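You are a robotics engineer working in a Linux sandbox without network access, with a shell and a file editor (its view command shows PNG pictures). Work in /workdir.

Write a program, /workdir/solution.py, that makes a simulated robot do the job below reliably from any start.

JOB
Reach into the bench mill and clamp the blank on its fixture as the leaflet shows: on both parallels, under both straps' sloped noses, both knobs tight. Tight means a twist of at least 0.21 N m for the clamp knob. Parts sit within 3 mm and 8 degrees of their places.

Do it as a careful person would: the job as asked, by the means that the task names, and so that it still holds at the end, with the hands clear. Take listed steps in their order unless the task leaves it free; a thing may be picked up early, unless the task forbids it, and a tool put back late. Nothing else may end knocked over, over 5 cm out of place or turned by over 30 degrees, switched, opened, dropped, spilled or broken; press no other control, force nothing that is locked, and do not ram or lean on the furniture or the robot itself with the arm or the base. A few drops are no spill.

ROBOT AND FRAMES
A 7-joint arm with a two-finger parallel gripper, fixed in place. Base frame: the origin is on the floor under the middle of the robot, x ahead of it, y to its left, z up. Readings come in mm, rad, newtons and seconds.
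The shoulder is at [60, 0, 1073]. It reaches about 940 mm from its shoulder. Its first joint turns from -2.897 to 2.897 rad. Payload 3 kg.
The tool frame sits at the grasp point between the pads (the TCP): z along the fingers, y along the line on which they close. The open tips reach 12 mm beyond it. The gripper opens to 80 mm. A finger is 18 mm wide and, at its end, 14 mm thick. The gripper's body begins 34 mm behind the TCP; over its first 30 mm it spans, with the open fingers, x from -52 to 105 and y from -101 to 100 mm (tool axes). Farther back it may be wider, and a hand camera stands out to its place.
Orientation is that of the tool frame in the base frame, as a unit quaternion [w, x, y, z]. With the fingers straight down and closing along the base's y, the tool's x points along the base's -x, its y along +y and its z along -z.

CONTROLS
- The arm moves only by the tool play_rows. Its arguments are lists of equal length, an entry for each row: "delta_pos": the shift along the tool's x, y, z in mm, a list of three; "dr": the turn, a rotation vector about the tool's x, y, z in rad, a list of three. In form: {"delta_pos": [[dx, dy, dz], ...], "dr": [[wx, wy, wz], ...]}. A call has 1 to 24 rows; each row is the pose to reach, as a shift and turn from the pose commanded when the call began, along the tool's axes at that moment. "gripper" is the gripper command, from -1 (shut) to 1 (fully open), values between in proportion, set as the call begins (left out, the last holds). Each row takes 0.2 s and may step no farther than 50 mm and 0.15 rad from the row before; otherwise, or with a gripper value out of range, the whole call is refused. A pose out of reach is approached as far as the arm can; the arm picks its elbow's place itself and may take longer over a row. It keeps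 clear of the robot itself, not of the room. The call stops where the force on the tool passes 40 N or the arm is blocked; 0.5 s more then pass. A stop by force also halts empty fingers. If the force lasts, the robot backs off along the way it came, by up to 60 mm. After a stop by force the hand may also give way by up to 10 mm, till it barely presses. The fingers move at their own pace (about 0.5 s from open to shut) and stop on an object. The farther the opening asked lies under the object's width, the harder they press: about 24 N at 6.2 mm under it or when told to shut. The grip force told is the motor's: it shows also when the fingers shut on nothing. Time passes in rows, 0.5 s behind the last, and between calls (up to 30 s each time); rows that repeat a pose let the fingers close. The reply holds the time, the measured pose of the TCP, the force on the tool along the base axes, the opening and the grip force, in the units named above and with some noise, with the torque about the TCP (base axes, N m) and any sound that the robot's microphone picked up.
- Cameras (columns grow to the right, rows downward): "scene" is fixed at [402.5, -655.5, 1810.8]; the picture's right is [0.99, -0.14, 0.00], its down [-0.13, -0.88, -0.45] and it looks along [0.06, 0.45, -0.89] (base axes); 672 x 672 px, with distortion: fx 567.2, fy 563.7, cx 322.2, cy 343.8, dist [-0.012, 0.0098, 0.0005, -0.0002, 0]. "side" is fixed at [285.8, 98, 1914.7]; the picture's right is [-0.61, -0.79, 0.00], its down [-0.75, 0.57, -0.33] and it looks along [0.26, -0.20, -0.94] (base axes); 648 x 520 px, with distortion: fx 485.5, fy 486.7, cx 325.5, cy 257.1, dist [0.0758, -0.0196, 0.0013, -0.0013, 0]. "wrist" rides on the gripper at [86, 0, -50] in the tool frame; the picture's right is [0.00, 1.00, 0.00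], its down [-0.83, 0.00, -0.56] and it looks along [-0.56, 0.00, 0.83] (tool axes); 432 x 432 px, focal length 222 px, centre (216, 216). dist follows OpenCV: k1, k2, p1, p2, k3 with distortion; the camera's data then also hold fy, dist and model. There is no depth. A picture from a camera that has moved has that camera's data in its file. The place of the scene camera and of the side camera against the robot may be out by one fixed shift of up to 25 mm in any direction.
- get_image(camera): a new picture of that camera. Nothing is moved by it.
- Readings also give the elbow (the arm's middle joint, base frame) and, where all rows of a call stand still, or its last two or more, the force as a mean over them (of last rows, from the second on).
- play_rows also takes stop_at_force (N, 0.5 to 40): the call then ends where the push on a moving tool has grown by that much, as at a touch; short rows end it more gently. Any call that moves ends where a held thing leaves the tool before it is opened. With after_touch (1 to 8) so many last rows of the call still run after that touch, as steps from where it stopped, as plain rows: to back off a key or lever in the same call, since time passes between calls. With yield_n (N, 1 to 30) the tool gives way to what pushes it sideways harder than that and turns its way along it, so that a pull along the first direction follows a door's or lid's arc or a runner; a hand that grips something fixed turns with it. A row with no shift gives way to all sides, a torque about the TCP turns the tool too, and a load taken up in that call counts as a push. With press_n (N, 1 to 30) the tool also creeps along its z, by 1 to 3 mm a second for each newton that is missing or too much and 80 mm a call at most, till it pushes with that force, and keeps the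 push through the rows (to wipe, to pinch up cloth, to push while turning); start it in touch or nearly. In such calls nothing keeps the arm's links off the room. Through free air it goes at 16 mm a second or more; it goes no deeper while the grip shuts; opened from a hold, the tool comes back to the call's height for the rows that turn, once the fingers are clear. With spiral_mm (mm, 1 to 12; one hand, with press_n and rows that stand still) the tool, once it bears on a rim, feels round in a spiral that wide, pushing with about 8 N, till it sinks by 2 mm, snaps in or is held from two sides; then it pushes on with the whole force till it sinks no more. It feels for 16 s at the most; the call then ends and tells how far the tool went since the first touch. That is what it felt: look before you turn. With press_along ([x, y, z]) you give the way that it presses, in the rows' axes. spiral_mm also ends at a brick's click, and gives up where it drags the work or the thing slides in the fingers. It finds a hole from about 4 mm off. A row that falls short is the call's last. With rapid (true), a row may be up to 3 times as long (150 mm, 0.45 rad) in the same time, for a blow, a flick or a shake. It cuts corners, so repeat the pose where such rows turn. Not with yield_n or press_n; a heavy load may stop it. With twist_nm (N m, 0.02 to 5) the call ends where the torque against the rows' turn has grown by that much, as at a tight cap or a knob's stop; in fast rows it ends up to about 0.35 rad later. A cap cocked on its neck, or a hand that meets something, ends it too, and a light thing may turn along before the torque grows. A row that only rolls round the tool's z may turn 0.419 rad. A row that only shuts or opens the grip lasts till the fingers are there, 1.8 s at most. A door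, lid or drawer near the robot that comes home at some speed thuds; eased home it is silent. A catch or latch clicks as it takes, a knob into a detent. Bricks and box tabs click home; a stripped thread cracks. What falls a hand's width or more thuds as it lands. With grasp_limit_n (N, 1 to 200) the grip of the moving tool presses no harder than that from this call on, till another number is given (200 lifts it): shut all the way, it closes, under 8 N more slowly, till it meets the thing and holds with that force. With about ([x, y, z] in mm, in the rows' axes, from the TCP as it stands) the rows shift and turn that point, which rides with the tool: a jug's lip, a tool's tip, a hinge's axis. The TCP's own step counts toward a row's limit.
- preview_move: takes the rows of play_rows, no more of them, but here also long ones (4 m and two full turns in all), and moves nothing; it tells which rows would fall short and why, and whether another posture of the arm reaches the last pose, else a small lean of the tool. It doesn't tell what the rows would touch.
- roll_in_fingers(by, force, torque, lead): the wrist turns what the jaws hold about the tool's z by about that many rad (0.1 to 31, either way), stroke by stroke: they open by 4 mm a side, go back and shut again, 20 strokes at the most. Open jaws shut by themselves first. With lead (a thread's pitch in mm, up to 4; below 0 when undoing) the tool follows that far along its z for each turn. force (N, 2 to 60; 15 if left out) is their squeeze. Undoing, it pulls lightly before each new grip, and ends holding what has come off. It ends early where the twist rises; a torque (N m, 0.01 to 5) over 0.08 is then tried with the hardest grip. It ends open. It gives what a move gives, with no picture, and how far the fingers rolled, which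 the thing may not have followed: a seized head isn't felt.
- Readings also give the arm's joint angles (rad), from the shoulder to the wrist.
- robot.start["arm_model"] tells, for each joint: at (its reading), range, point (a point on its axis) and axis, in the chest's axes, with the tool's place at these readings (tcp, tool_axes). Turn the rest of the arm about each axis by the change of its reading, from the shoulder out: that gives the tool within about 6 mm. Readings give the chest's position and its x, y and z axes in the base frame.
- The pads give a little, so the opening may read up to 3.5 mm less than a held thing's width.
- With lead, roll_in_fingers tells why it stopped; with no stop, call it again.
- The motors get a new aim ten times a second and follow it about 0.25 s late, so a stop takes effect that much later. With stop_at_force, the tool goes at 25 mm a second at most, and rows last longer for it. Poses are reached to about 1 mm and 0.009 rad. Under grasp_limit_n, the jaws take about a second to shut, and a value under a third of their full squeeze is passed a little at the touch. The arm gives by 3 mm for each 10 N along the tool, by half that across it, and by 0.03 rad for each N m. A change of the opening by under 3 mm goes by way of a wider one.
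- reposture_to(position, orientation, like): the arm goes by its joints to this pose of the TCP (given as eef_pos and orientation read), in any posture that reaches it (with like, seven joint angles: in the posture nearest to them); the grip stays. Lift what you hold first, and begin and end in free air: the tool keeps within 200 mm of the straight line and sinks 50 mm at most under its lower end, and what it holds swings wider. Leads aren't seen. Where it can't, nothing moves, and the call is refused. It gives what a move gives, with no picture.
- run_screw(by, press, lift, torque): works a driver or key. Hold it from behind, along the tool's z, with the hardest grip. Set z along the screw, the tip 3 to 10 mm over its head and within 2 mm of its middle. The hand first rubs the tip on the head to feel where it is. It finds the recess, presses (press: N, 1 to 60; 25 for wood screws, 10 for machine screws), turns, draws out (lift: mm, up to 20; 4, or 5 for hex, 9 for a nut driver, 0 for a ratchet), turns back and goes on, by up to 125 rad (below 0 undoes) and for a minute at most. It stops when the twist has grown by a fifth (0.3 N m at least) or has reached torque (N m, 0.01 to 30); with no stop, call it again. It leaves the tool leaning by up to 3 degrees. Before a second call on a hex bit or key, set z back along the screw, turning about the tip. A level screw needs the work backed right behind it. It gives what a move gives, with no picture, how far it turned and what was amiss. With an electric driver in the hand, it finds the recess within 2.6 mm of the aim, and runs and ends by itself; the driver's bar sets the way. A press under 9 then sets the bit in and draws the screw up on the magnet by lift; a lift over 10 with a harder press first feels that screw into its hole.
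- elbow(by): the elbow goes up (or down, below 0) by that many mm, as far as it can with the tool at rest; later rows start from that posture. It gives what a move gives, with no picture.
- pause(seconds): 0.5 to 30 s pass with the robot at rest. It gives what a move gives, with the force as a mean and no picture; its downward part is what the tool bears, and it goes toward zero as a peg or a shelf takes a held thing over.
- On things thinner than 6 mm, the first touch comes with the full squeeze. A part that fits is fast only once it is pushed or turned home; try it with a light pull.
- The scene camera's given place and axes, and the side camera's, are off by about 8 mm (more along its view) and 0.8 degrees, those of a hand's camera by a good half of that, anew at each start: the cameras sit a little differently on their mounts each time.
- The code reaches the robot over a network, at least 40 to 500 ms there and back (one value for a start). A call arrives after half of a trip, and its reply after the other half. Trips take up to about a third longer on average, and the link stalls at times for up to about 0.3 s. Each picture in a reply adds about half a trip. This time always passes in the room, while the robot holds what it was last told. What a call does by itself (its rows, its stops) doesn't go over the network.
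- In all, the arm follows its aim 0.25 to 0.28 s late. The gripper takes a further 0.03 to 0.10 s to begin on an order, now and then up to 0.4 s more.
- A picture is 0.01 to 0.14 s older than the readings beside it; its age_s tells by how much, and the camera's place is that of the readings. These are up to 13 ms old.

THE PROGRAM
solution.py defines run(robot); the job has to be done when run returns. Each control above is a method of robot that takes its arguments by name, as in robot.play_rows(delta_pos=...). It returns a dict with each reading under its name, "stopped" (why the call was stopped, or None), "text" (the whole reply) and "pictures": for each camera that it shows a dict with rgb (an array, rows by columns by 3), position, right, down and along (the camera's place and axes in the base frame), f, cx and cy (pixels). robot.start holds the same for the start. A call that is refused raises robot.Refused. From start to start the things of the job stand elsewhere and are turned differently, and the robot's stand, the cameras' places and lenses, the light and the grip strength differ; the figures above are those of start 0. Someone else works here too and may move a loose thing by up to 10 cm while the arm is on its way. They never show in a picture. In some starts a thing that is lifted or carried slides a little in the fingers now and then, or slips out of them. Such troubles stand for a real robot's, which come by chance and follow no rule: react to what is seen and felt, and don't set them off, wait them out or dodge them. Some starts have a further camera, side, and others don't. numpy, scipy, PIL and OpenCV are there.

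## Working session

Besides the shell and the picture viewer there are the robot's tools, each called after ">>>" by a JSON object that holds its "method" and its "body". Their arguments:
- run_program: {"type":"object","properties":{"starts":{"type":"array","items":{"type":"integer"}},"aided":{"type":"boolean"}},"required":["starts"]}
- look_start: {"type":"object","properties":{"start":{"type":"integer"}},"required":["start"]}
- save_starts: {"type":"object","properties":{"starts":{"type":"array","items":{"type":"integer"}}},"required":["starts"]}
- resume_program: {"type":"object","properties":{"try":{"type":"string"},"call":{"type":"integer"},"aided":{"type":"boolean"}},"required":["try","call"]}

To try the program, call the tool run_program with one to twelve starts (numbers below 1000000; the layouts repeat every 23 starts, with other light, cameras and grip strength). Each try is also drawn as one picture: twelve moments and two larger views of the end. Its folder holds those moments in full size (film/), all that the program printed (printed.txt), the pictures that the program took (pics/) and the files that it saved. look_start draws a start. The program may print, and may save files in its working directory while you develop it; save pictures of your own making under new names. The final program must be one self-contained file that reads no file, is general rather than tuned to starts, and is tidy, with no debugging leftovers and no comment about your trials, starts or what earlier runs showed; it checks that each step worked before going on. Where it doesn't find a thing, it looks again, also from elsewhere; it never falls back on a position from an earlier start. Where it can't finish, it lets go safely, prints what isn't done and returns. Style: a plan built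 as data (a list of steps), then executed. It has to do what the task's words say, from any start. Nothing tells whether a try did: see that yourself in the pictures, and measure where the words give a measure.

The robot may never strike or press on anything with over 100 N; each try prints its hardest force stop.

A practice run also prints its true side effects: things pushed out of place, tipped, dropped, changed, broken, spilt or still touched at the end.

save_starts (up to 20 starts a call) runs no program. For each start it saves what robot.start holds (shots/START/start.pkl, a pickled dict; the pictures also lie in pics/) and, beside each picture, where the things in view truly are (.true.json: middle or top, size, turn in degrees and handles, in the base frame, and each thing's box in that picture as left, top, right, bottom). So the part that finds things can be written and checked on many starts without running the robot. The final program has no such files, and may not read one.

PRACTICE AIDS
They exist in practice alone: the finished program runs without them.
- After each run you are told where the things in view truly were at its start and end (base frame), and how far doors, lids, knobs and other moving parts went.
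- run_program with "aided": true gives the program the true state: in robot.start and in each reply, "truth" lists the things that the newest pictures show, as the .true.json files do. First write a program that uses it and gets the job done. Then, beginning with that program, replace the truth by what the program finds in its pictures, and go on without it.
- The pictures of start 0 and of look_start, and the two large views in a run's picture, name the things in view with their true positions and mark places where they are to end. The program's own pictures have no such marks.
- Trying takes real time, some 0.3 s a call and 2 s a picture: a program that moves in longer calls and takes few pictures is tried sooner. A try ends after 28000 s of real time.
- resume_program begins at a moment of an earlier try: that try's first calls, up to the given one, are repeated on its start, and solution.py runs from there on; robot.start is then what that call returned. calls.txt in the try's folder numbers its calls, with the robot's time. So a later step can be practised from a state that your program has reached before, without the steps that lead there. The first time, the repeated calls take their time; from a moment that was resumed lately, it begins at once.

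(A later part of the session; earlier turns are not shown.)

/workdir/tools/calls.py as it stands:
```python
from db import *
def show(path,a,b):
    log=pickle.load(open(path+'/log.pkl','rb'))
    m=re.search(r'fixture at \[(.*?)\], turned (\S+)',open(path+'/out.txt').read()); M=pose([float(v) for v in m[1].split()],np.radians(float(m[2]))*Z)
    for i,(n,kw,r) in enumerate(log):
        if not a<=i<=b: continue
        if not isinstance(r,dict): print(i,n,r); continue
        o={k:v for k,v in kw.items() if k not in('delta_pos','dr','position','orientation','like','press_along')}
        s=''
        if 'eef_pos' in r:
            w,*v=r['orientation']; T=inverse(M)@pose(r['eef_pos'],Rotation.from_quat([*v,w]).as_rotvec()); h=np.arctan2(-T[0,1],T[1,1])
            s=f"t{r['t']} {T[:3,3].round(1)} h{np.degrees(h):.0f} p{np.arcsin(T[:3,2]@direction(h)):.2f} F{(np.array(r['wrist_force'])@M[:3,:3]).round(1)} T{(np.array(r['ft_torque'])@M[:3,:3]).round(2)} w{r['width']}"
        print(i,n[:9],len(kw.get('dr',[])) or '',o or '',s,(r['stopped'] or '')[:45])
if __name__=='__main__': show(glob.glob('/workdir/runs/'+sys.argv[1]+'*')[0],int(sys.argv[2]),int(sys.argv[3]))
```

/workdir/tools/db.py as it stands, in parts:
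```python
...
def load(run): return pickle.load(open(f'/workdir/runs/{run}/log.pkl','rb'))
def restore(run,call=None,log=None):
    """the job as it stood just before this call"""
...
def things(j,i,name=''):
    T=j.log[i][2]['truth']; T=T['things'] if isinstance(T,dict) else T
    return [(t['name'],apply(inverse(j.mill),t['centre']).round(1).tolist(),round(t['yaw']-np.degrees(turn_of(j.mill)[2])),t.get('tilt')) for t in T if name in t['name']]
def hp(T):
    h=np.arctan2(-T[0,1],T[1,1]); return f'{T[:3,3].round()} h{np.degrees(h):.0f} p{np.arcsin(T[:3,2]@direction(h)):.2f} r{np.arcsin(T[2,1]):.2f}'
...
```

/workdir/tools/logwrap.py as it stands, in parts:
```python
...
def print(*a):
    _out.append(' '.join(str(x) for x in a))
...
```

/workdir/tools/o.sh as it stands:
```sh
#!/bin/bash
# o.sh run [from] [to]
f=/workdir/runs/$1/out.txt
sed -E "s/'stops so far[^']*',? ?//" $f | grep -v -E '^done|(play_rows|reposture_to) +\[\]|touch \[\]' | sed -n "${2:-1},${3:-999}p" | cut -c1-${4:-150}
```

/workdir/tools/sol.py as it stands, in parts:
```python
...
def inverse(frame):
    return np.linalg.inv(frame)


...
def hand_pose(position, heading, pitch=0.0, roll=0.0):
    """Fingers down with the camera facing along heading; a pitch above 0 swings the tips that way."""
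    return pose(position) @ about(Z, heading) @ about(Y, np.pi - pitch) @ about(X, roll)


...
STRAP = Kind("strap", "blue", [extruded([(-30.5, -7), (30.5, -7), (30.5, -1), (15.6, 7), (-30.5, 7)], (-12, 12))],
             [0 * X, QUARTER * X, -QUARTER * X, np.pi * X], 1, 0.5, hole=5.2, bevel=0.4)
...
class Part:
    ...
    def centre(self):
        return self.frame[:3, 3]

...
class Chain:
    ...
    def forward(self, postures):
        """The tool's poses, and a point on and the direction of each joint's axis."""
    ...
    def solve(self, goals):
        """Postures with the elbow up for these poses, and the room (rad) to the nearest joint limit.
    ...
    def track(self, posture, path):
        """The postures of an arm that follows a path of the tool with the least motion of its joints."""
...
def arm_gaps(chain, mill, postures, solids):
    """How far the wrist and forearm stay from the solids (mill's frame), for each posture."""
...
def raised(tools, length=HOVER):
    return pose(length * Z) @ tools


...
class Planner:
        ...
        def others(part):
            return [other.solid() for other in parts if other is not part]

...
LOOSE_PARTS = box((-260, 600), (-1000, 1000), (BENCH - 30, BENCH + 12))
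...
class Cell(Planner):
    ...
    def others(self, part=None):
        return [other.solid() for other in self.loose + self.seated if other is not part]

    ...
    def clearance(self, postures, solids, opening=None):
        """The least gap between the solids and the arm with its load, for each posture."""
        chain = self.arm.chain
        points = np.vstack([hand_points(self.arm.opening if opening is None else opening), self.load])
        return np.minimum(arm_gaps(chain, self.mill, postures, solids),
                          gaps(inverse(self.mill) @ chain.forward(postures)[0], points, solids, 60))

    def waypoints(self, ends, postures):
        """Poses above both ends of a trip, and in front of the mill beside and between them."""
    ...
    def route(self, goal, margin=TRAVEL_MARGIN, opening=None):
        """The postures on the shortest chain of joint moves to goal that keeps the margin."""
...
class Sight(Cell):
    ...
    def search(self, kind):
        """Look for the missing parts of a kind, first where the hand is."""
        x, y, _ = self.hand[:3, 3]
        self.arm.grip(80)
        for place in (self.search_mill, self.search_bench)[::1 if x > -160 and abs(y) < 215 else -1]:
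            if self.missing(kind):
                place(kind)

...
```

View /workdir/view/a.png

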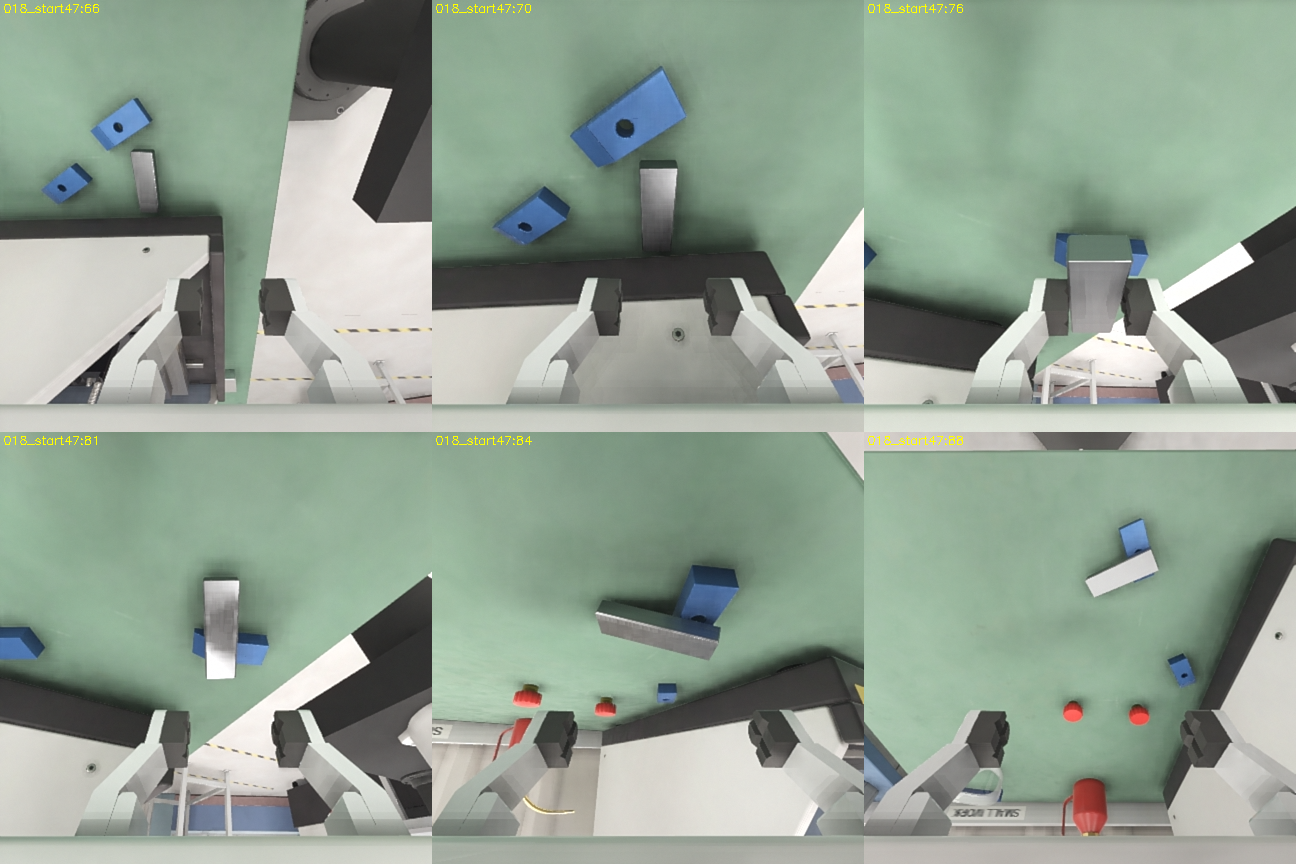

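```bash
cd /workdir/tools; export OMP_NUM_THREADS=1 OPENBLAS_NUM_THREADS=1; cat > /tmp/a.py <<'E'
from db import *
log=load('018_start47')
for c in (66,70,76,81):
    j=restore('018_start47',c+1,log)
    print(c,things(j,c,'strap'),[(p.kind.name,p.centre.round().tolist()) for p in j.loose if p.kind is STRAP])
E
PYTHONPATH=$PYTHONPATH:. timeout 100 python3 /tmp/a.py; cd ..; for s in 49 50 58; do echo == $s; tools/o.sh 018_start$s | grep -v -E "gripped|brought|rolled|refined|dragged|touched|alikes|lowered|spiral|sank and" | tail -22; done
```

```text
66 [('clamp strap', [-47.5, -317.2, -93.8], -152, 0), ('clamp strap', [34.5, -253.3, -93.8], -149, 0)] [('strap', [35.0, -253.0, -93.0]), ('strap', [-48.0, -317.0, -93.0])]
70 [('clamp strap', [-47.5, -317.2, -93.8], -152, 0), ('clamp strap', [34.5, -253.3, -93.8], -149, 0)] [('strap', [35.0, -253.0, -93.0]), ('strap', [-48.0, -317.0, -93.0])]
76 [('clamp strap', [-134.5, -345.2, -93.8], -158, 0), ('clamp strap', [34.5, -253.3, -93.8], -149, 0)] [('strap', [35.0, -253.0, -93.0]), ('strap', [-48.0, -317.0, -93.0])]
81 [('clamp strap', [-134.5, -345.2, -93.8], -158, 0), ('clamp strap', [34.5, -253.3, -93.8], -149, 0)] [('strap', [35.0, -253.0, -93.0])]
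== 49
   seen [ 0.5 -0.7 -1.5] [-0.8 -0.3  0.8] 0.64
seat blank [-57. 448. -89.] [ 0.  0. 28.] 6 w 48.0 t 189.0
   #106 play_rows stopped in row 14: the held thing left the tool 
   LOST blank after 6.9 at [-100.  232.  108.]
a blank slipped out of the fingers
seat blank [-85. 295. -89.] [ 0.  0. 28.] 7 w 48.0 t 222.8
   seen [-0.5  0.  -0.6] [0.9 0.2 0.4] 0.75
seat strap [  97. -276.  -93.] [ 0. 62. 46.] 21 w 24.0 t 267.2
   seen [ 1.4 -0.2 -0.8] [ 0.4  0.2 -1.2] 0.73
drag strap [ -53. -295.  -93.] [ -82. -322.  -93.] 51 w 0.0 t 340.5
seat strap [ -80. -322.  -93.] [  0. -62.  46.] 10 w 24.0 t 369.2
   LOST strap after 2.2 at [ -80. -323.  -14.]
a strap slipped out of the fingers
carry strap [ -76. -378.  -93.] [ -80. -400.  -87.] 129 w 61.0 t 392.8
carry strap [ -83. -403.  -88.] [ -80. -400.  -89.] 53 w 61.0 t 430.9
seat strap [ -79. -399.  -93.] [  0. -62.  46.] 9 w 24.0 t 464.8
   seen [-0.3 -0.1 -0.6] [ 0.7 -0.2 -0.1] 0.76
seat knob [-162. -315.  -87.] [ 0. 62. 65.] 7 w 32.0 t 509.7
seat knob [-174. -370.  -87.] [ 0. 62. 65.] 7 w 32.0 t 533.2
   seen [ 0.5 -0.2  6.2] [-1.   0.3 -6.5] 0.82
   NOT SEATED [ 0.5 61.8 71.2] [-1.   0.3 -6.5]
stopped: no knob can be reached; not done: both knobs tight
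== 50
carry parallel [124. 290. -88.] [ 80. 360. -88.] 27 w 76.0 t 61.0
carry parallel [124. 289. -88.] [ 80. 360. -88.] 31 w 76.0 t 73.1
seat parallel [ 80. 360. -88.] [17.  0.  5.] 6 w 12.0 t 98.8
   seen [ 0.2 -0.1  0.2] [-3.3 -0.1 -0.4] 0.64
carry parallel [-163.  169.  -88.] [  0. 320. -88.] 40 w 76.0 t 150.6
carry parallel [-163.  169.  -88.] [  0. 320. -88.] 40 w 76.0 t 181.3
seat parallel [  0. 320. -88.] [-17.   0.   5.] 5 w 12.0 t 215.8
   #130 play_rows  ['the tool went since the first touch: [0.0, 0.5, -0.2]']
   seen [-0.1  0.7 -1.3] [-1.2  0.1  1.3] 0.71
carry blank [-114.  284.  -89.] [-80. 320. -89.] 28 w 48.0 t 278.6
seat blank [-79. 321. -89.] [ 0.  0. 28.] 2 w 48.0 t 321.8
   seen [ 0.3 -0.6 -0.3] [-1.1  0.  -0.1] 0.74
seat strap [-136. -442.  -93.] [ 0. 62. 46.] 8 w 24.0 t 371.0
   seen [ 1.1 -1.1  0. ] [ 1.6  0.3 -1.8] 0.69
seat strap [  47. -373.  -93.] [  0. -62.  46.] 21 w 24.0 t 432.1
   seen [ 0.9 -0.1 -0.1] [-0.2  0.2 -0.4] 0.73
seat knob [-135. -286.  -87.] [ 0. 62. 65.] 7 w 32.0 t 496.5
   seen [0.4 0.3 0.1] [ 0.3 -1.8 -0.3] 0.74
seat knob [ -18. -447.  -87.] [  0. -62.  65.] 7 w 32.0 t 672.5
   seen [ 1.9 12.5  6.3] [145.7   9.2  22.2] 0.45
   NOT SEATED [ -7.6 -51.8  71.3] [136.4  66.8  38.4]
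stopped: a knob is not to be found; not done: both knobs tight
== 58
drag parallel [-60. 270. -88.] [-121.  322.  -88.] 55 w 0.0 t 47.9
seat parallel [-119.  323.  -88.] [17.  0.  5.] 6 w 12.0 t 79.7
   seen [ 0.4 -0.4 -1.1] [-1.9  0.2 -0.3] 0.64
drag parallel [  2. 266. -88.] [-98. 331. -88.] 73 w 0.0 t 121.6
seat parallel [-96. 330. -88.] [-17.   0.   5.] 5 w 12.0 t 161.7
   seen [-0.1  0.5 -1.8] [1.1 0.  0.6] 0.67
drag blank [-120.  432.  -89.] [-132.  373.  -89.] 51 w 0.0 t 201.9
seat blank [-132.  373.  -89.] [ 0.  0. 28.] 2 w 48.0 t 229.0
   seen [ 0.2 -0.5 -0.5] [ 0.9 -0.1  0.2] 0.78
carry strap [-182. -169.  -93.] [ -80. -360.  -93.] 43 w 24.0 t 269.1
   #152 play_rows stopped in row 7: the held thing left the tool 
   LOST strap after 1.9 at [-205. -191.  -21.]
a strap slipped out of the fingers
carry strap [-184. -172.  -93.] [ -80. -360.  -93.] 43 w 24.0 t 295.9
seat strap [ -79. -360.  -93.] [ 0. 62. 46.] 9 w 24.0 t 323.5
   seen [ 0.3  0.6 -1.1] [ 1.1 -0.1  0.1] 0.7
drag strap [-124. -262.  -93.] [-126. -322.  -93.] 54 w 0.0 t 363.5
seat strap [-127. -321.  -93.] [  0. -62.  46.] 10 w 24.0 t 390.8
   seen [-0.1 -0.1 -0.9] [-0.  0. -0.] 0.67
seat knob [ -48. -266.  -87.] [ 0. 62. 65.] 12 w 32.0 t 433.3
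a move with a knob was given up: no free way for the arm
stopped: no free way for the arm; not done: both knobs tight
```

```bash
cd /workdir/tools; export OMP_NUM_THREADS=1 OPENBLAS_NUM_THREADS=1; ./o.sh 018_start49 1 999 220| tail -18; ./o.sh 018_start50 1 999 220| tail -32;  ./o.sh 018_start58 1 999 220| tail -7
```

```text
   brought 23.8 [ 1.   0.  -4.1] [ 0.  -1.7 -0. ] 0.58
   lowered [ 0.  -0.3  1.7] [ 0.  -0.  -0.2] [-0.5, 0.1, 0.0]
   alikes [0.76, 0.76, 0.6, 0.6, 0.61, 0.61, 0.54, 0.56]
   seen [-0.3 -0.1 -0.6] [ 0.7 -0.2 -0.1] 0.76
seat knob [-162. -315.  -87.] [ 0. 62. 65.] 7 w 32.0 t 509.7
   refined [0.5 0.4 0. ] [-0.   0.   2.5] 0.74
   gripped 0.1 17.4
seat knob [-174. -370.  -87.] [ 0. 62. 65.] 7 w 32.0 t 533.2
   refined [0.1 0.2 0. ] [-0.  -0.   2.6] 0.76
   gripped 31.4 24.0
   brought 31.4 [ 0.7 -0.2  0.5] [-0.  -0.2 -0. ] 0.59
   lowered [ 0.5 -0.5  8.1] [ 0.1 -0.1 -0.1] [1.3, -0.4, -0.2]
   #272 roll_in_fingers the arm has no room for the strokes ['fingers rolled: 4.817', 'strokes: 7']
   rolled [-0.3 61.2 77.8] [-163.3  -75.4    0.4] 31.5 [0.0, 0.1, 0.1] [-0.01, -0.03, -0.01]
   alikes [1.75, 1.77, 1.03, 0.98]
   seen [ 0.5 -0.2  6.2] [-1.   0.3 -6.5] 0.82
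   NOT SEATED [ 0.5 61.8 71.2] [-1.   0.3 -6.5]
stopped: no knob can be reached; not done: both knobs tight
   spiral [ 2.4 -1.2 -0.6] [ 0.   0.4 -1.5] [0.2, -1.1, -1.2]
   alikes [0.68, 0.69, 0.58, 0.56, 0.57, 0.58, 0.5, 0.54]
   seen [ 1.1 -1.1  0. ] [ 1.6  0.3 -1.8] 0.69
seat strap [  47. -373.  -93.] [  0. -62.  46.] 21 w 24.0 t 432.1
   refined [-0.1  0.  -0. ] [ 0.  -0.   0.3] 0.88
   gripped 23.9 21.4
   brought 23.9 [-1.   0.  -3.3] [0.  4.9 0. ] 0.56
   lowered [ 0.  -0.  -0.6] [-0.1  0.3  0.1] [-0.3, 0.3, 0.5]
   alikes [0.72, 0.73, 0.65, 0.65, 0.61, 0.62, 0.56, 0.59]
   seen [ 0.9 -0.1 -0.1] [-0.2  0.2 -0.4] 0.73
seat knob [-135. -286.  -87.] [ 0. 62. 65.] 7 w 32.0 t 496.5
   refined [0.6 0.7 0. ] [ 0.  -0.  -7.1] 0.87
   gripped 31.7 21.4
   brought 31.7 [ 0.  0. -0.] [ 0.1 -0.1  0. ] 0.68
   lowered [-0.   0.2  7.4] [ 0.2  0.1 -0.4] [-0.1, 0.3, 0.3]
   #256 roll_in_fingers  ['fingers rolled: 19.722', 'strokes: 7']
   rolled [-0.4 61.7 78.7] [160.  82.  -0.] 48.4 [-1.0, 0.0, -0.7] [-0.01, 0.03, -0.01]
   #257 roll_in_fingers the twist at the wrist rose to the torque asked for ['fingers rolled: 14.853', 'strokes: 7']
   rolled [-0.3 62.2 75.2] [ -37.2 -176.     0.5] 48.8 [-0.7, 0.4, 0.1] [0.01, -0.01, -0.01]
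   alikes [1.74, 1.73, 1.03, 1.07]
   seen [0.4 0.3 0.1] [ 0.3 -1.8 -0.3] 0.74
seat knob [ -18. -447.  -87.] [  0. -62.  65.] 7 w 32.0 t 672.5
   refined [-0.3 -0.6 -0. ] [ 0.   0.  -3.7] 0.78
   gripped 31.2 20.9
   brought 31.3 [ 0.  -0.   0.5] [-0. -0. -0.] 0.77
   lowered [-0.1 -0.2  7.3] [ 0.2 -0.3 -0.1] [1.6, -2.5, -2.9]
   #280 roll_in_fingers the grip shut on nothing ['heard: thud', 'fingers rolled: 4.887', 'strokes: 2']
   rolled [ -3.9 -60.6  77.2] [  68.8 -166.3   -0.6] 0.0 [0.5, 0.4, -0.6] [0.01, 0.01, 0.03]
   alikes [-0.66, -0.56, -0.33, -0.17]
   seen [ 1.9 12.5  6.3] [145.7   9.2  22.2] 0.45
   NOT SEATED [ -7.6 -51.8  71.3] [136.4  66.8  38.4]
stopped: a knob is not to be found; not done: both knobs tight
   alikes [0.67, 0.67, 0.63, 0.63, 0.58, 0.64, 0.51, 0.58]
   seen [-0.1 -0.1 -0.9] [-0.  0. -0.] 0.67
seat knob [ -48. -266.  -87.] [ 0. 62. 65.] 12 w 32.0 t 433.3
   refined [1.3 0.3 0. ] [0.  0.  6.4] 0.68
   gripped 31.3 39.4
a move with a knob was given up: no free way for the arm
stopped: no free way for the arm; not done: both knobs tight
```

```bash
cd /workdir/tools; export OMP_NUM_THREADS=1 OPENBLAS_NUM_THREADS=1; timeout 100 python3 calls.py 018_start49 250 285 | cut -c1-170;  timeout 100 python3 calls.py 018_start50 270 286 | cut -c1-170; cat > /tmp/a.py <<'E'
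from db import *
log=load('018_start49')
print(log[272][2]['text'][:900]); print(log[271][2]['joint angles'], log[272][2]['joint angles']); print(log[0][2]['arm_model']['range'])
log=load('018_start50')
print(log[280][2]['text'][:900]);print(log[279][2]['joint angles'])
E
PYTHONPATH=$PYTHONPATH:. timeout 100 python3 /tmp/a.py
```

```text
250 get_image  {'camera': 'wrist'}  
251 play_rows 3  t525.7 [-161.8 -315.5  -45.9] h137 p0.00 F[-0.1  0.5 -1.2] T[-0.02 -0.04  0.01] w45.8 
252 play_rows 10 {'stop_at_force': 4.0} t528.5 [-161.  -315.   -80.8] h137 p0.00 F[-0.6 -0.9 -0.7] T[-0.01  0.01 -0.01] w45.8 
253 play_rows 3 {'gripper': -1.0} t530.1 [-161.1 -315.   -80.8] h137 p0.00 F[ 0.5 -0.3 -0.7] T[-0.03 -0.03  0.01] w0.1 
254 play_rows 3 {'gripper': 0.1499999999999999} t531.7 [-161.1 -315.   -80.8] h137 p0.00 F[-1.5 -0.7 -0.2] T[ 0.01 -0.04 -0.01] w46.2 
255 play_rows 4  t533.2 [-162.1 -315.9  -11. ] h137 p0.00 F[-1.5  0.1 -0.6] T[ 0.    0.02 -0.01] w46.2 
256 get_image  {'camera': 'wrist'}  
257 play_rows 3 {'gripper': 0.1499999999999999} t536.0 [-162.  -315.9  -11.2] h137 p0.00 F[ 0.3  0.1 -0.1] T[-0.01  0.   -0.06] w46.2 
258 play_rows 5  t537.8 [-173.9 -369.6  -10.2] h165 p-0.00 F[ 0.3 -0.5 -0.1] T[0.   0.02 0.  ] w46.2 
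259 get_image  {'camera': 'wrist'}  
260 play_rows 3  t540.0 [-173.7 -370.1  -46.3] h167 p0.00 F[-0.4  0.4  0.8] T[ 0.04 -0.04  0.  ] w46.2 
261 play_rows 10 {'stop_at_force': 4.0} t542.8 [-173.9 -370.6  -80.9] h167 p0.00 F[-0.1  0.8 -0.6] T[-0.01  0.02 -0.02] w46.2 
262 play_rows 3 {'gripper': -1.0} t544.4 [-174.  -370.6  -81. ] h168 p0.00 F[ 0.4  0.5 -0.2] T[-0.01 -0.01 -0.02] w31.4 
263 play_rows 7  t546.5 [-175.9 -370.5  -11.4] h168 p0.00 F[ 0.3  0.6 -0.4] T[-0.02 -0.01  0.01] w31.4 
264 play_rows 13  t550.1 [-106.9 -130.1  160.9] h154 p0.01 F[-0.7  0.2 -0.3] T[ 0.01 -0.02 -0.02] w31.4 
265 reposture   t551.6 [-104.9 -130.2  160.3] h154 p0.00 F[ 0.7 -0.5  0. ] T[ 0.03 -0.02  0.  ] w31.4 
266 play_rows 10  t554.5 [ 0.3 62.6 96.6] h169 p0.00 F[ 0.   0.  -0.4] T[-0.02 -0.01  0.  ] w31.4 
267 reposture   t555.6 [-0.3 62.2 97.8] h169 p0.00 F[-0.1 -0.1 -0.6] T[-0.01 -0.03 -0.01] w31.4 
268 get_image  {'camera': 'wrist'}  
269 play_rows 2  t557.3 [-0.9 61.6 89.2] h169 p0.00 F[-0.9 -0.3  0.4] T[ 0.01  0.02 -0.01] w31.4 
270 play_rows 3 {'stop_at_force': 4.0} t558.7 [-0.8 61.7 80.1] h169 p0.00 F[ 0.7 -0.   0. ] T[-0.02 -0.03  0.02] w31.4 
271 play_rows 10 {'stop_at_force': 4.0} t560.0 [-0.2 61.6 79.2] h169 p0.01 F[ 1.3 -0.4 -0.2] T[-0.04  0.01 -0.03] w31.4 stopped in row 3: the force on the tool chang
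272 roll_in_f  {'by': 31, 'force': 20, 'torque': 0.3, 'lead': 1.25} t597.2 [-0.4 61.2 77.8] h-130 p0.00 F[0.  0.1 0.1] T[-0.01 -0.03 -0.01] w31.5 the arm has no room for 
273 play_rows 3 {'gripper': -0.050000000000000044} t599.0 [-0.4 61.2 77.8] h-130 p0.00 F[ 0.2  0.7 -0.2] T[ 0.04 -0.02  0.01] w38.4 
274 play_rows 4  t600.8 [ -0.9  62.1 148.2] h-130 p0.00 F[ 0.5 -0.2 -0.7] T[ 0.02 -0.03  0.01] w38.4 
275 get_image  {'camera': 'wrist'}  
270 play_rows 10 {'stop_at_force': 4.0} t691.7 [ -18.3 -448.4  -81. ] h146 p0.00 F[ 0.   0.  -0.2] T[-0.01 -0.   -0.01] w45.8 
271 play_rows 3 {'gripper': -1.0} t693.3 [ -18.2 -448.3  -81. ] h146 p0.00 F[0.1 0.9 0.1] T[ 0.01 -0.01 -0.02] w31.2 
272 play_rows 7  t695.5 [ -17.2 -447.4  -12.6] h146 p0.00 F[ 0.5  0.2 -0.7] T[-0.    0.01  0.02] w31.3 
273 play_rows 6  t698.7 [-101.7 -446.3   60.4] h142 p0.00 F[ 0.1  0.3 -1.1] T[0.01 0.01 0.03] w31.3 
274 play_rows 14  t702.4 [-105.9 -128.9  159.1] h166 p-0.00 F[-0.9 -0.4  0. ] T[ 0.01 -0.01  0.03] w31.3 
275 reposture   t703.8 [-105.1 -130.2  160.2] h166 p-0.00 F[-0.1  0.5 -0.3] T[-0.01 -0.06 -0.01] w31.3 
276 play_rows 6  t705.8 [ -0.4 -61.7  97.5] h145 p0.00 F[ 0.7 -0.1 -0.9] T[0.02 0.01 0.  ] w31.3 
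277 get_image  {'camera': 'wrist'}  
278 play_rows 2  t707.6 [ -1.3 -61.3  90.3] h145 p0.01 F[-0.2  0.1 -1.4] T[ 0.01 -0.02 -0.02] w31.3 
279 play_rows 3 {'stop_at_force': 4.0} t709.2 [ -0.4 -61.8  78.3] h145 p0.01 F[ 2.9 -0.6 -2.9] T[ 0.01 -0.07 -0.02] w31.3 stopped in row 3: the force on the tool chang
280 roll_in_f  {'by': 31, 'force': 20, 'torque': 0.3, 'lead': 1.25} t730.6 [ -3.8 -60.5  77.2] h45 p0.00 F[ 0.1  0.6 -0.6] T[-0.    0.01  0.03] w0.0 the grip shut on noth
281 play_rows 3 {'gripper': -0.050000000000000044} t732.2 [ -3.8 -60.5  77.2] h45 p0.00 F[-0.2  0.8 -0.1] T[-0.04  0.01 -0.01] w37.9 
282 play_rows 4  t733.9 [ -3.7 -60.7 144.6] h45 p0.00 F[-0.1 -0.3 -0.2] T[ 0.01 -0.02 -0.01] w37.9 
283 get_image  {'camera': 'wrist'}  
284 play_rows 16  t738.5 [ 17.5 -71.1 130.7] h150 p0.30 F[-0.4  0.3 -0.2] T[ 0.01  0.04 -0.01] w37.9 
285 get_image  {'camera': 'wrist'}  
286 play_rows 3 {'gripper': 1.0} t741.1 [ 17.4 -71.1 130.7] h150 p0.30 F[ 0.1  0.4 -0.3] T[0.03 0.   0.  ] w80.2 
t: 597.2
eef_pos: [569.6, 311.4, 918.7]
orientation: [-0.001, 0.907, 0.42, -0.002]
wrist_force: [0.0, 0.1, 0.1]
ft_torque: [-0.01, -0.03, -0.01]
width: 31.5
grasp_force: 18.5
joint angles: [1.733, 1.349, -1.562, 1.925, 1.367, 1.491, 2.091]
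elbow: [92.2, 319.0, 1140.7]
chest position: [-0.1, -0.1, 1073.1]
chest axes: [[1.0, 0.0, 0.0], [0.0, 1.0, 0.0], [0.0, 0.0, 1.0]]
fingers rolled: 4.817
strokes: 7
stopped: the arm has no room for the strokes
[0.541, 0.339, 0.007, 2.028, 0.005, 0.778, -2.407] [1.733, 1.349, -1.562, 1.925, 1.367, 1.491, 2.091]
[[-2.86234, 2.86234], [-1.72788, 1.72788], [-2.86234, 2.86234], [0.10472, 3.03687], [-2.86234, 2.86234], [-0.57596, 3.12414], [-3.64774, 2.07694]]
t: 730.6
eef_pos: [428.3, -514.1, 917.5]
orientation: [0.001, 0.0, 1.0, 0.003]
wrist_force: [0.5, 0.4, -0.6]
mean force: [0.05, 0.08, 0.2]
ft_torque: [0.01, 0.01, 0.03]
width: 0.0
grasp_force: 16.3
joint angles: [-0.742, 0.443, -0.225, 1.883, 0.136, 0.834, -1.038]
elbow: [201.9, -150.9, 1322.8]
chest position: [0.1, -0.1, 1073.1]
chest axes: [[1.0, 0.0, 0.0], [0.0, 1.0, 0.0], [0.0, 0.0, 1.0]]
heard: thud
fingers rolled: 4.887
strokes: 2
stopped: the grip shut on nothing
[-0.986, 0.44, 0.037, 1.871, -0.012, 0.833, -2.691]
```

```bash
cd /workdir/tools; export OMP_NUM_THREADS=1 OPENBLAS_NUM_THREADS=1; cat > /tmp/a.py <<'E'
from db import *
import os
for r in sorted(glob.glob('/workdir/runs/01[678]*')):
    if not os.path.exists(r+'/log.pkl'): continue
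    log=pickle.load(open(r+'/log.pkl','rb')); last=None
    for i,(n,kw,rep) in enumerate(log):
        if n=='roll_in_fingers' and isinstance(rep,dict):
            t=rep['text']; print(r[-11:],i,np.round(last['joint angles'],1)[[0,2,6]],np.round(rep['joint angles'],1)[[0,2,6]],re.search(r'rolled: (\S+)',t)[1],re.search(r'strokes: (\S+)',t)[1],round(rep['t']-last['t']),round(rep['eef_pos'][2]-last['eef_pos'][2],1),(rep['stopped'] or '')[:25])
        if isinstance(rep,dict) and 'eef_pos' in rep: last=rep
E
PYTHONPATH=$PYTHONPATH:. timeout 300 python3 /tmp/a.py
```

```text
017_start46 255 [-0.3  0.  -1.1] [ 0.1 -0.5  2. ] 19.024 7 65 -3.9 
017_start46 256 [ 0.1 -0.5  2. ] [-0.  -0.3  1. ] 14.853 7 72 -2.1 the twist at the wrist ro
017_start46 297 [-0.5  0.  -1.7] [ 0.1 -0.6  2.1] 19.722 7 65 -4.5 
017_start46 298 [ 0.1 -0.6  2.1] [-0.2 -0.3  0.5] 14.835 7 73 -2.2 the twist at the wrist ro
017_start54 606 [-0.1  0.  -0.9] [ 0.6 -0.7  2.1] 18.85 7 65 -2.9 
017_start54 607 [ 0.6 -0.7  2.1] [ 0.4 -0.5  1.5] 15.01 7 69 -4.0 the twist at the wrist ro
017_start54 660 [-0.3  0.1 -1.6] [-0.1 -0.2  1.7] 19.024 7 65 -2.8 
017_start54 661 [-0.1 -0.2  1.7] [-0.1 -0.2  0.7] 14.835 7 70 -3.9 the twist at the wrist ro
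017_start57 219 [-0.5  0.1 -0.8] [ 0.  -0.5  1.9] 18.675 7 63 -3.5 
017_start57 220 [ 0.  -0.5  1.9] [ 0.  -0.5  1.9] 15.708 6 61 -3.7 
017_start57 221 [ 0.  -0.5  1.9] [-0.4  0.  -0.8] 0.017 2 21 -0.4 the twist at the wrist ro
017_start57 269 [-0.6  0.  -1.3] [-0.  -0.6  1.9] 19.199 7 66 -3.6 
017_start57 270 [-0.  -0.6  1.9] [-0.2 -0.4  1. ] 14.87 7 71 -3.7 the twist at the wrist ro
017_start62 280 [-0.1  0.1  0.9] [ 0.2 -0.3  1.8] 16.755 6 62 -3.1 
017_start62 281 [ 0.2 -0.3  1.8] [ 0.3 -0.4  2.1] 16.057 6 63 -3.1 
017_start62 282 [ 0.3 -0.4  2.1] [-0.  -0.1  0.1] 1.902 3 25 -0.5 the twist at the wrist ro
017_start62 324 [-0.2 -0.  -0.7] [ 0.1 -0.3  1.8] 18.326 7 63 -3.6 
017_start62 325 [ 0.1 -0.3  1.8] [ 0.1 -0.3  1.8] 15.708 6 65 -3.1 
017_start62 326 [ 0.1 -0.3  1.8] [-0.3  0.1 -1.6] 0.541 2 23 -0.1 the twist at the wrist ro
018_start48 198 [ 0.8 -0.  -1.6] [ 1.4 -0.6  2.1] 19.548 7 66 -3.1 
018_start48 199 [ 1.4 -0.6  2.1] [ 1.  -0.2  0.6] 14.835 7 72 -2.4 the twist at the wrist ro
018_start48 241 [ 0.6  0.  -1.8] [0.5 0.1 1.7] 19.199 7 64 -3.9 
018_start48 242 [0.5 0.1 1.7] [0.4 0.2 0.5] 14.835 7 71 -2.3 the twist at the wrist ro
018_start49 272 [ 0.5  0.  -2.4] [ 1.7 -1.6  2.1] 4.817 7 37 -1.4 the arm has no room for t
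018_start50 256 [-0.8  0.  -1.8] [-0.2 -0.6  2. ] 19.722 7 63 -3.9 
018_start50 257 [-0.2 -0.6  2. ] [-0.4 -0.4  0.3] 14.853 7 66 -3.5 the twist at the wrist ro
018_start50 280 [-1.   0.  -2.7] [-0.7 -0.2 -1. ] 4.887 2 21 -1.1 the grip shut on nothing
018_start51 200 [ 1.   0.  -1.3] [0.9 0.1 1.9] 18.85 7 65 -3.4 
018_start51 201 [0.9 0.1 1.9] [0.8 0.2 1.7] 15.533 6 63 -2.5 
018_start51 202 [0.8 0.2 1.7] [ 0.5  0.6 -1. ] 0.035 2 22 0.0 the twist at the wrist ro
018_start51 245 [0.7 0.1 0.1] [0.7 0.2 1.8] 17.453 7 63 -3.0 
018_start51 246 [0.7 0.2 1.8] [0.6 0.2 1.7] 15.533 6 62 -3.4 
018_start51 247 [0.6 0.2 1.7] [ 0.4  0.5 -0.7] 1.518 3 24 -0.5 the twist at the wrist ro
018_start52 253 [-0.9  0.  -1.2] [-0.3 -0.7  2. ] 19.199 7 65 -3.1 
018_start52 254 [-0.3 -0.7  2. ] [-0.5 -0.5  0.9] 14.853 7 70 -2.9 the twist at the wrist ro
018_start52 279 [-1.2  0.1 -1.1] [-0.4 -0.7  1.6] 18.675 7 64 -3.6 
018_start52 280 [-0.4 -0.7  1.6] [-0.5 -0.6  1. ] 15.376 7 69 -3.1 the twist at the wrist ro
018_start53 217 [ 0.5  0.  -1.2] [ 0.7 -0.1  1.8] 18.85 7 62 -4.1 
018_start53 218 [ 0.7 -0.1  1.8] [ 0.6 -0.1  1.9] 15.708 6 59 -3.1 
018_start53 219 [ 0.6 -0.1  1.9] [ 0.1  0.5 -1.4] 0.663 2 22 0.0 the twist at the wrist ro
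018_start53 259 [ 0.3  0.  -1. ] [ 0.4 -0.1  1.8] 18.5 7 62 -3.1 
018_start53 260 [ 0.4 -0.1  1.8] [ 0.4 -0.   1.8] 15.708 6 60 -3.4 
018_start53 261 [ 0.4 -0.   1.8] [ 0.1  0.3 -0.8] 0.192 2 21 -0.2 the twist at the wrist ro
018_start55 226 [ 0.9  0.  -0.9] [ 1.3 -0.4  2.1] 18.85 7 64 -3.0 
018_start55 227 [ 1.3 -0.4  2.1] [ 1.3 -0.4  2.1] 15.708 6 62 -3.2 
018_start55 228 [ 1.3 -0.4  2.1] [ 0.8  0.2 -0.7] 0.017 2 21 0.3 the twist at the wrist ro
018_start55 272 [ 0.7  0.1 -1.6] [ 1.1 -0.4  2.1] 19.548 7 65 -2.9 
018_start55 273 [ 1.1 -0.4  2.1] [0.8 0.  0.7] 14.853 7 69 -2.4 the twist at the wrist ro
018_start56 198 [ 1.3 -0.  -1.4] [ 1.9 -0.7  2.1] 19.373 7 69 -4.7 
018_start56 199 [ 1.9 -0.7  2.1] [ 1.4 -0.2  0.9] 14.853 7 73 -3.3 the twist at the wrist ro
018_start56 221 [ 1.   0.1 -0.3] [0.8 0.2 1.8] 17.802 7 64 -2.9 
018_start56 222 [0.8 0.2 1.8] [0.8 0.2 1.8] 15.708 6 62 -1.9 
018_start56 223 [0.8 0.2 1.8] [ 0.4  0.6 -1. ] 3.194 4 35 0.3 the twist at the wrist ro
018_start59 192 [ 0.9  0.1 -0.5] [ 1.1 -0.1  2. ] 18.326 7 63 -4.2 
018_start59 193 [ 1.1 -0.1  2. ] [ 1.  -0.   2.1] 15.708 6 60 -3.4 
018_start59 194 [ 1.  -0.   2.1] [ 0.7  0.4 -0.2] 0.367 2 22 -0.4 the twist at the wrist ro
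018_start59 291 [ 0.8  0.  -2.6] [ 1.  -0.2  2.1] 20.42 7 66 -3.6 
018_start59 292 [ 1.  -0.2  2.1] [ 0.6  0.3 -0.1] 13.945 7 68 -2.4 the twist at the wrist ro
018_start60 280 [ 0.2  0.1 -1.1] [ 0.5 -0.2  1.9] 18.675 7 63 -4.0 
018_start60 281 [ 0.5 -0.2  1.9] [ 0.6 -0.3  1.1] 15.202 7 72 -1.8 the twist at the wrist ro
018_start60 322 [ 0.   0.1 -2. ] [ 0.3 -0.2  1.8] 19.548 7 65 -4.3 
018_start60 323 [ 0.3 -0.2  1.8] [ 0.1 -0.   0.3] 14.853 7 71 -2.8 the twist at the wrist ro
```

```bash
cd /workdir/tools; export OMP_NUM_THREADS=1 OPENBLAS_NUM_THREADS=1; timeout 100 python3 calls.py 018_start58 215 260 | tail -14 | cut -c1-170; cat > /tmp/a.py <<'E'
from db import *
log=load('018_start58')
n=len(log)
i=[k for k,l in enumerate(log) if l[1].get('gripper')==-1][-1]
j=restore('018_start58',i+2,log)
print(i,hp(j.hand),j.arm.joints,j.arm.opening,len(j.load), j.mill[:3,3])
solids=j.furniture+j.others()+[LOOSE_PARTS]
print([round(float(j.clearance(j.arm.joints[None],[s])[0])) for s in solids])
for h in range(0,360,45):
    g=j.mill@hand_pose((0,62,97),np.radians(h))
    P,r=j.chain.solve(g)
    print(h,P.round(2),r.round(2),j.clearance(P,solids).round(), j.route(g) is not None)
g=j.mill@raised(j.hand,-25);print(j.route(g) is not None, j.chain.solve(g))
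E
PYTHONPATH=$PYTHONPATH:. timeout 300 python3 /tmp/a.py
```

```text
231 reposture   t433.3 [ -0.5 -61.9 115.9] h60 p0.00 F[ 0.2  0.2 -0.1] T[0.   0.04 0.  ] w29.9 
232 get_image  {'camera': 'wrist'}  
233 play_rows 3 {'gripper': 0.1499999999999999} t440.2 [ -0.3 -62.1 115.6] h60 p0.00 F[-0.8 -0.3  0.3] T[0.01 0.01 0.02] w45.7 
234 play_rows 5  t445.3 [-104.7 -129.9  119.7] h57 p-0.00 F[ 0.3 -0.5  0.2] T[0.01 0.01 0.01] w45.7 
235 play_rows 5  t446.9 [-149.6 -265.5  160.3] h41 p-0.00 F[-0.1  0.   0.4] T[-0.   -0.02  0.01] w45.7 
236 play_rows 8  t449.0 [ -47.9 -266.1   -6.5] h90 p-0.00 F[-0.1  0.4  0.3] T[0.01 0.06 0.  ] w45.7 
237 get_image  {'camera': 'wrist'}  
238 play_rows 3  t451.0 [ -47.1 -265.8  -42. ] h96 p-0.00 F[0.2 0.4 0.4] T[ 0.    0.03 -0.01] w45.7 
239 play_rows 10 {'stop_at_force': 4.0} t453.5 [ -46.6 -265.7  -77.4] h96 p-0.00 F[ 0.1 -1.  -0.4] T[ 0.01 -0.   -0.02] w45.7 
240 play_rows 3 {'gripper': -1.0} t454.9 [ -46.5 -265.6  -77.6] h96 p-0.00 F[-0.4 -0.2 -0.1] T[0.   0.02 0.02] w31.3 
241 play_rows 7  t456.9 [ -46.9 -265.7   -7.5] h96 p-0.00 F[-0.2 -0.1  0. ] T[-0.03 -0.01  0.01] w31.3 
242 play_rows 20 {'stop_at_force': 4.0} t461.6 [ -46.4 -265.6  -77.9] h96 p-0.00 F[-0.8  0.6  0.7] T[-0.   -0.01  0.  ] w31.3 stopped in row 16: the force on the tool cha
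243 play_rows 3 {'gripper': -0.06750000000000012} t462.9 [ -46.4 -265.6  -77.9] h96 p-0.00 F[-0.8 -0.1 -0.6] T[-0.   -0.04 -0.01] w37.0 
244 play_rows 4  t464.3 [ -46.9 -265.4  -28.1] h96 p-0.00 F[ 0.3  0.5 -0.3] T[ 0.02 -0.    0.04] w37.0 
240 [ -47. -266.   -8.] h96 p-0.00 r0.00 [ 0.17  0.33 -0.09  2.35  0.06  0.47 -1.66] 31.3 264 [619.87 300.28 841.14]
[40, 48, 60, 60, 60, 0, 60, 60, 60, 60, 60, 60, 60, 60, 60, 60, 60, 60, 60, 60, 60, 60, 60, 60, 60, 60, 60, 60, 58]
0 [[0.57 0.5  0.   1.72 0.   0.92 0.57]] [1.22] [14.] False
45 [[ 0.57  0.5   0.    1.72  0.    0.92 -0.21]] [1.22] [14.] False
90 [[ 0.57  0.5   0.    1.72  0.    0.92 -1.  ]] [1.22] [14.] False
135 [[ 0.57  0.5   0.    1.72  0.    0.92 -1.78]] [1.22] [14.] False
180 [[ 0.57  0.5   0.    1.72  0.    0.92 -2.57]] [1.08] [14.] False
225 [[ 0.57  0.5   0.    1.72  0.    0.92 -3.35]] [0.29] [14.] False
270 [[0.57 0.5  0.   1.72 0.   0.92 2.14]] [-0.07] [14.] False
315 [[0.57 0.5  0.   1.72 0.   0.92 1.36]] [0.72] [14.] False
False (array([[ 0.07,  0.39,  0.  ,  2.34, -0.01,  0.41, -1.61]]), array([0.7]))
```

```bash
cd /workdir/tools; export OMP_NUM_THREADS=1 OPENBLAS_NUM_THREADS=1; cat > /tmp/a.py <<'E'
from db import *
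log=load('018_start58')
j=restore('018_start58',242,log)
solids=j.furniture+j.others()+[LOOSE_PARTS]
for c in (236,238,239,241): 
    q=np.array(log[c][2]['joint angles']); print(c,q,arm_gaps(j.chain,j.mill,q[None],solids))
g=j.mill@hand_pose((0,62,97),np.radians(90))
ends=np.array([j.arm.tool,g]); P,r=j.chain.solve(ends); print(P[0],arm_gaps(j.chain,j.mill,P,solids)); P[0]=j.arm.joints
W=j.waypoints(ends,P); B,room=j.chain.solve(W); cl=j.clearance(B,solids)
for w,b,c in zip(W,B,cl):
    T=inverse(j.mill)@w
    if T[1,3]<-200:
        ps=np.linspace(P[0],b,11); print(hp(T),round(c), j.clearance(ps,solids).round(), arm_gaps(j.chain,j.mill,j.chain.track(P[0],j.chain.forward(ps)[0]),solids).round())
E
PYTHONPATH=$PYTHONPATH:. timeout 300 python3 /tmp/a.py
```

```text
236 [ 0.18  0.32 -0.1   2.35  0.07  0.47 -1.55] [11.01]
238 [ 0.14  0.41 -0.07  2.33  0.06  0.4  -1.66] [7.9]
239 [ 0.15  0.51 -0.07  2.31  0.1   0.33 -1.69] [6.23]
241 [ 0.17  0.33 -0.09  2.35  0.06  0.47 -1.66] [9.42]
[ 0.07  0.33  0.    2.35 -0.01  0.47 -1.61] [ 9.75 65.  ]
[ -47. -266.   60.] h96 p-0.00 r0.00 1 [ 0.  0. -0. -0. -0. -0. -0. -0.  0.  1.  1.] [ 9. 12. 15. 18. 21. 24. 27. 30. 33. 37. 40.]
[ -47. -266.   90.] h96 p-0.00 r0.00 13 [ 0.  0. -0. -1. -1. -1. -1. -0.  3. 10. 13.] [ 9. 13. 17. 21. 25. 29. 34. 39. 44. 49. 54.]
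[ -47. -266.  120.] h96 p-0.00 r0.00 13 [ 0. -0. -1. -1. -1. -1. -0.  8. 12. 13. 13.] [ 9. 14. 19. 24. 29. 35. 41. 47. 54. 61. 68.]
[ -47. -266.  160.] h96 p-0.00 r0.00 21 [ 0. -0. -1. -2. -2.  1. 11. 11. 12. 12. 21.] [ 9. 15. 21. 27. 34. 42. 49. 58. 67. 76. 86.]
[ -47. -266.  210.] h96 p-0.00 r0.00 36 [ 0. -1. -2. -3. -1.  9. 10. 10. 17. 22. 36.] [  9.  16.  23.  31.  39.  49.  59.  71.  83. 100. 118.]
[-150. -266.   60.] h99 p0.00 r0.00 21 [ 0.  0. -0. -1.  6. 10.  9.  9. 13. 16. 21.] [  9.  18.  27.  36.  45.  54.  63.  71.  80.  89. 101.]
[-150. -266.   90.] h99 p0.00 r0.00 35 [ 0. -0. -1. -1. 10.  9.  9. 14. 18. 25. 35.] [  9.  20.  30.  40.  50.  60.  71.  81.  93. 107. 120.]
[-150. -266.  120.] h99 p0.00 r0.00 50 [ 0. -0. -1.  4.  9.  8. 11. 17. 26. 37. 50.] [  9.  21.  32.  44.  55.  67.  78.  92. 108. 124. 139.]
[-150. -266.  160.] h99 p0.00 r0.00 60 [ 0. -1. -2.  9.  8.  8. 15. 26. 39. 57. 60.] [  9.  22.  35.  48.  61.  74.  90. 109. 128. 146. 164.]
[-150. -266.  210.] h99 p0.00 r0.00 60 [ 0. -1. -3.  8.  7. 14. 23. 39. 60. 60. 60.] [  9.  23.  37.  51.  67.  83. 106. 128. 151. 174. 196.]
[-105. -266.   60.] h99 p0.00 r0.00 9 [ 0.  0. -0. -0. -0. -0.  8. 10.  9.  9.  9.] [ 9. 16. 22. 28. 34. 41. 47. 53. 60. 66. 72.]
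[-105. -266.   90.] h99 p0.00 r0.00 17 [ 0. -0. -0. -1. -1.  9.  9.  9.  9. 11. 17.] [ 9. 17. 24. 32. 39. 47. 55. 62. 70. 78. 86.]
[-105. -266.  120.] h99 p0.00 r0.00 24 [ 0. -0. -1. -1.  4.  9.  9.  9. 14. 18. 24.] [  9.  18.  26.  35.  44.  53.  62.  71.  80.  92. 104.]
[-105. -266.  160.] h99 p0.00 r0.00 42 [ 0. -1. -1. -2.  9.  8.  8. 15. 19. 30. 42.] [  9.  19.  29.  39.  49.  60.  71.  82.  98. 114. 130.]
[-105. -266.  210.] h99 p0.00 r0.00 60 [ 0. -1. -2.  3.  8.  7. 14. 20. 34. 52. 60.] [  9.  20.  31.  42.  55.  68.  81. 101. 121. 141. 162.]
[ -47. -266.   60.] h99 p0.00 r0.00 1 [ 0.  0. -0. -0. -0. -0. -0. -0.  0.  0.  1.] [ 9. 12. 15. 18. 21. 24. 27. 30. 34. 37. 41.]
[ -47. -266.   90.] h99 p0.00 r0.00 10 [ 0.  0. -0. -1. -1. -1. -1. -1.  4. 10. 10.] [ 9. 13. 17. 21. 25. 30. 34. 39. 44. 49. 54.]
[ -47. -266.  120.] h99 p0.00 r0.00 10 [ 0. -0. -1. -1. -1. -1.  0.  9.  9. 10. 10.] [ 9. 14. 19. 24. 29. 35. 41. 47. 54. 61. 68.]
[ -47. -266.  160.] h99 p0.00 r0.00 18 [ 0. -0. -1. -2. -2.  2.  9.  9.  9.  9. 18.] [ 9. 15. 21. 27. 34. 42. 50. 58. 67. 76. 86.]
[ -47. -266.  210.] h99 p0.00 r0.00 34 [ 0. -1. -2. -3. -1.  8.  8.  8. 16. 20. 34.] [  9.  16.  23.  31.  40.  49.  60.  71.  83. 100. 118.]
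[-150. -266.   60.] h62 p0.00 r0.00 55 [ 0.  2.  2.  3.  6. 10. 18. 27. 36. 46. 55.] [  9.  18.  27.  36.  45.  54.  63.  71.  80.  89. 101.]
[-150. -266.   90.] h62 p0.00 r0.00 60 [ 0.  1.  2.  3.  6. 16. 28. 40. 51. 60. 60.] [  9.  20.  30.  40.  50.  60.  71.  81.  93. 107. 120.]
[-150. -266.  120.] h62 p0.00 r0.00 60 [ 0.  1.  2.  3. 11. 25. 39. 53. 60. 60. 60.] [  9.  21.  32.  44.  55.  67.  78.  92. 108. 124. 139.]
[-150. -266.  160.] h62 p0.00 r0.00 60 [ 0.  1.  1.  3. 19. 36. 48. 60. 60. 60. 60.] [  9.  22.  34.  47.  61.  74.  90. 109. 128. 146. 164.]
[-150. -266.  210.] h62 p0.00 r0.00 60 [ 0.  0.  0.  8. 28. 40. 52. 60. 60. 60. 60.] [  9.  23.  37.  51.  67.  83. 106. 128. 151. 174. 196.]
[-105. -266.   60.] h61 p0.00 r0.00 31 [ 0.  2.  2.  3.  3.  6.  8. 13. 16. 23. 31.] [ 9. 16. 22. 28. 34. 41. 47. 53. 60. 66. 72.]
[-105. -266.   90.] h61 p0.00 r0.00 44 [ 0.  1.  2.  2.  4.  8. 10. 18. 27. 35. 44.] [ 9. 17. 24. 32. 39. 47. 55. 62. 70. 78. 86.]
[-105. -266.  120.] h61 p0.00 r0.00 59 [ 0.  1.  2.  3.  5.  8. 17. 27. 37. 48. 59.] [  9.  18.  26.  35.  44.  53.  62.  71.  81.  92. 104.]
[-105. -266.  160.] h61 p0.00 r0.00 60 [ 0.  1.  1.  2.  5. 15. 28. 42. 56. 60. 60.] [  9.  19.  28.  39.  49.  60.  71.  82.  98. 114. 130.]
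[-105. -266.  210.] h61 p0.00 r0.00 60 [ 0.  0.  1.  2. 10. 26. 43. 56. 60. 60. 60.] [  9.  20.  31.  42.  55.  68.  81. 101. 121. 141. 162.]
[ -47. -266.   60.] h61 p0.00 r0.00 4 [0. 2. 2. 1. 0. 1. 1. 1. 2. 3. 4.] [ 9. 12. 15. 18. 21. 24. 27. 30. 34. 37. 41.]
[ -47. -266.   90.] h61 p0.00 r0.00 16 [ 0.  1.  2.  1.  1.  1.  4.  5.  7. 11. 16.] [ 9. 13. 17. 21. 25. 30. 34. 39. 44. 49. 54.]
[ -47. -266.  120.] h61 p0.00 r0.00 26 [ 0.  1.  2.  1.  2.  3.  6.  9. 14. 20. 26.] [ 9. 14. 19. 24. 29. 35. 41. 47. 54. 61. 68.]
[ -47. -266.  160.] h61 p0.00 r0.00 44 [ 0.  1.  1.  1.  1.  4.  9. 14. 23. 34. 44.] [ 9. 15. 21. 27. 34. 42. 50. 58. 67. 76. 86.]
[ -47. -266.  210.] h61 p0.00 r0.00 60 [ 0.  1.  1.  0.  2.  6. 15. 26. 40. 55. 60.] [  9.  16.  23.  31.  40.  49.  60.  71.  83. 100. 118.]
```

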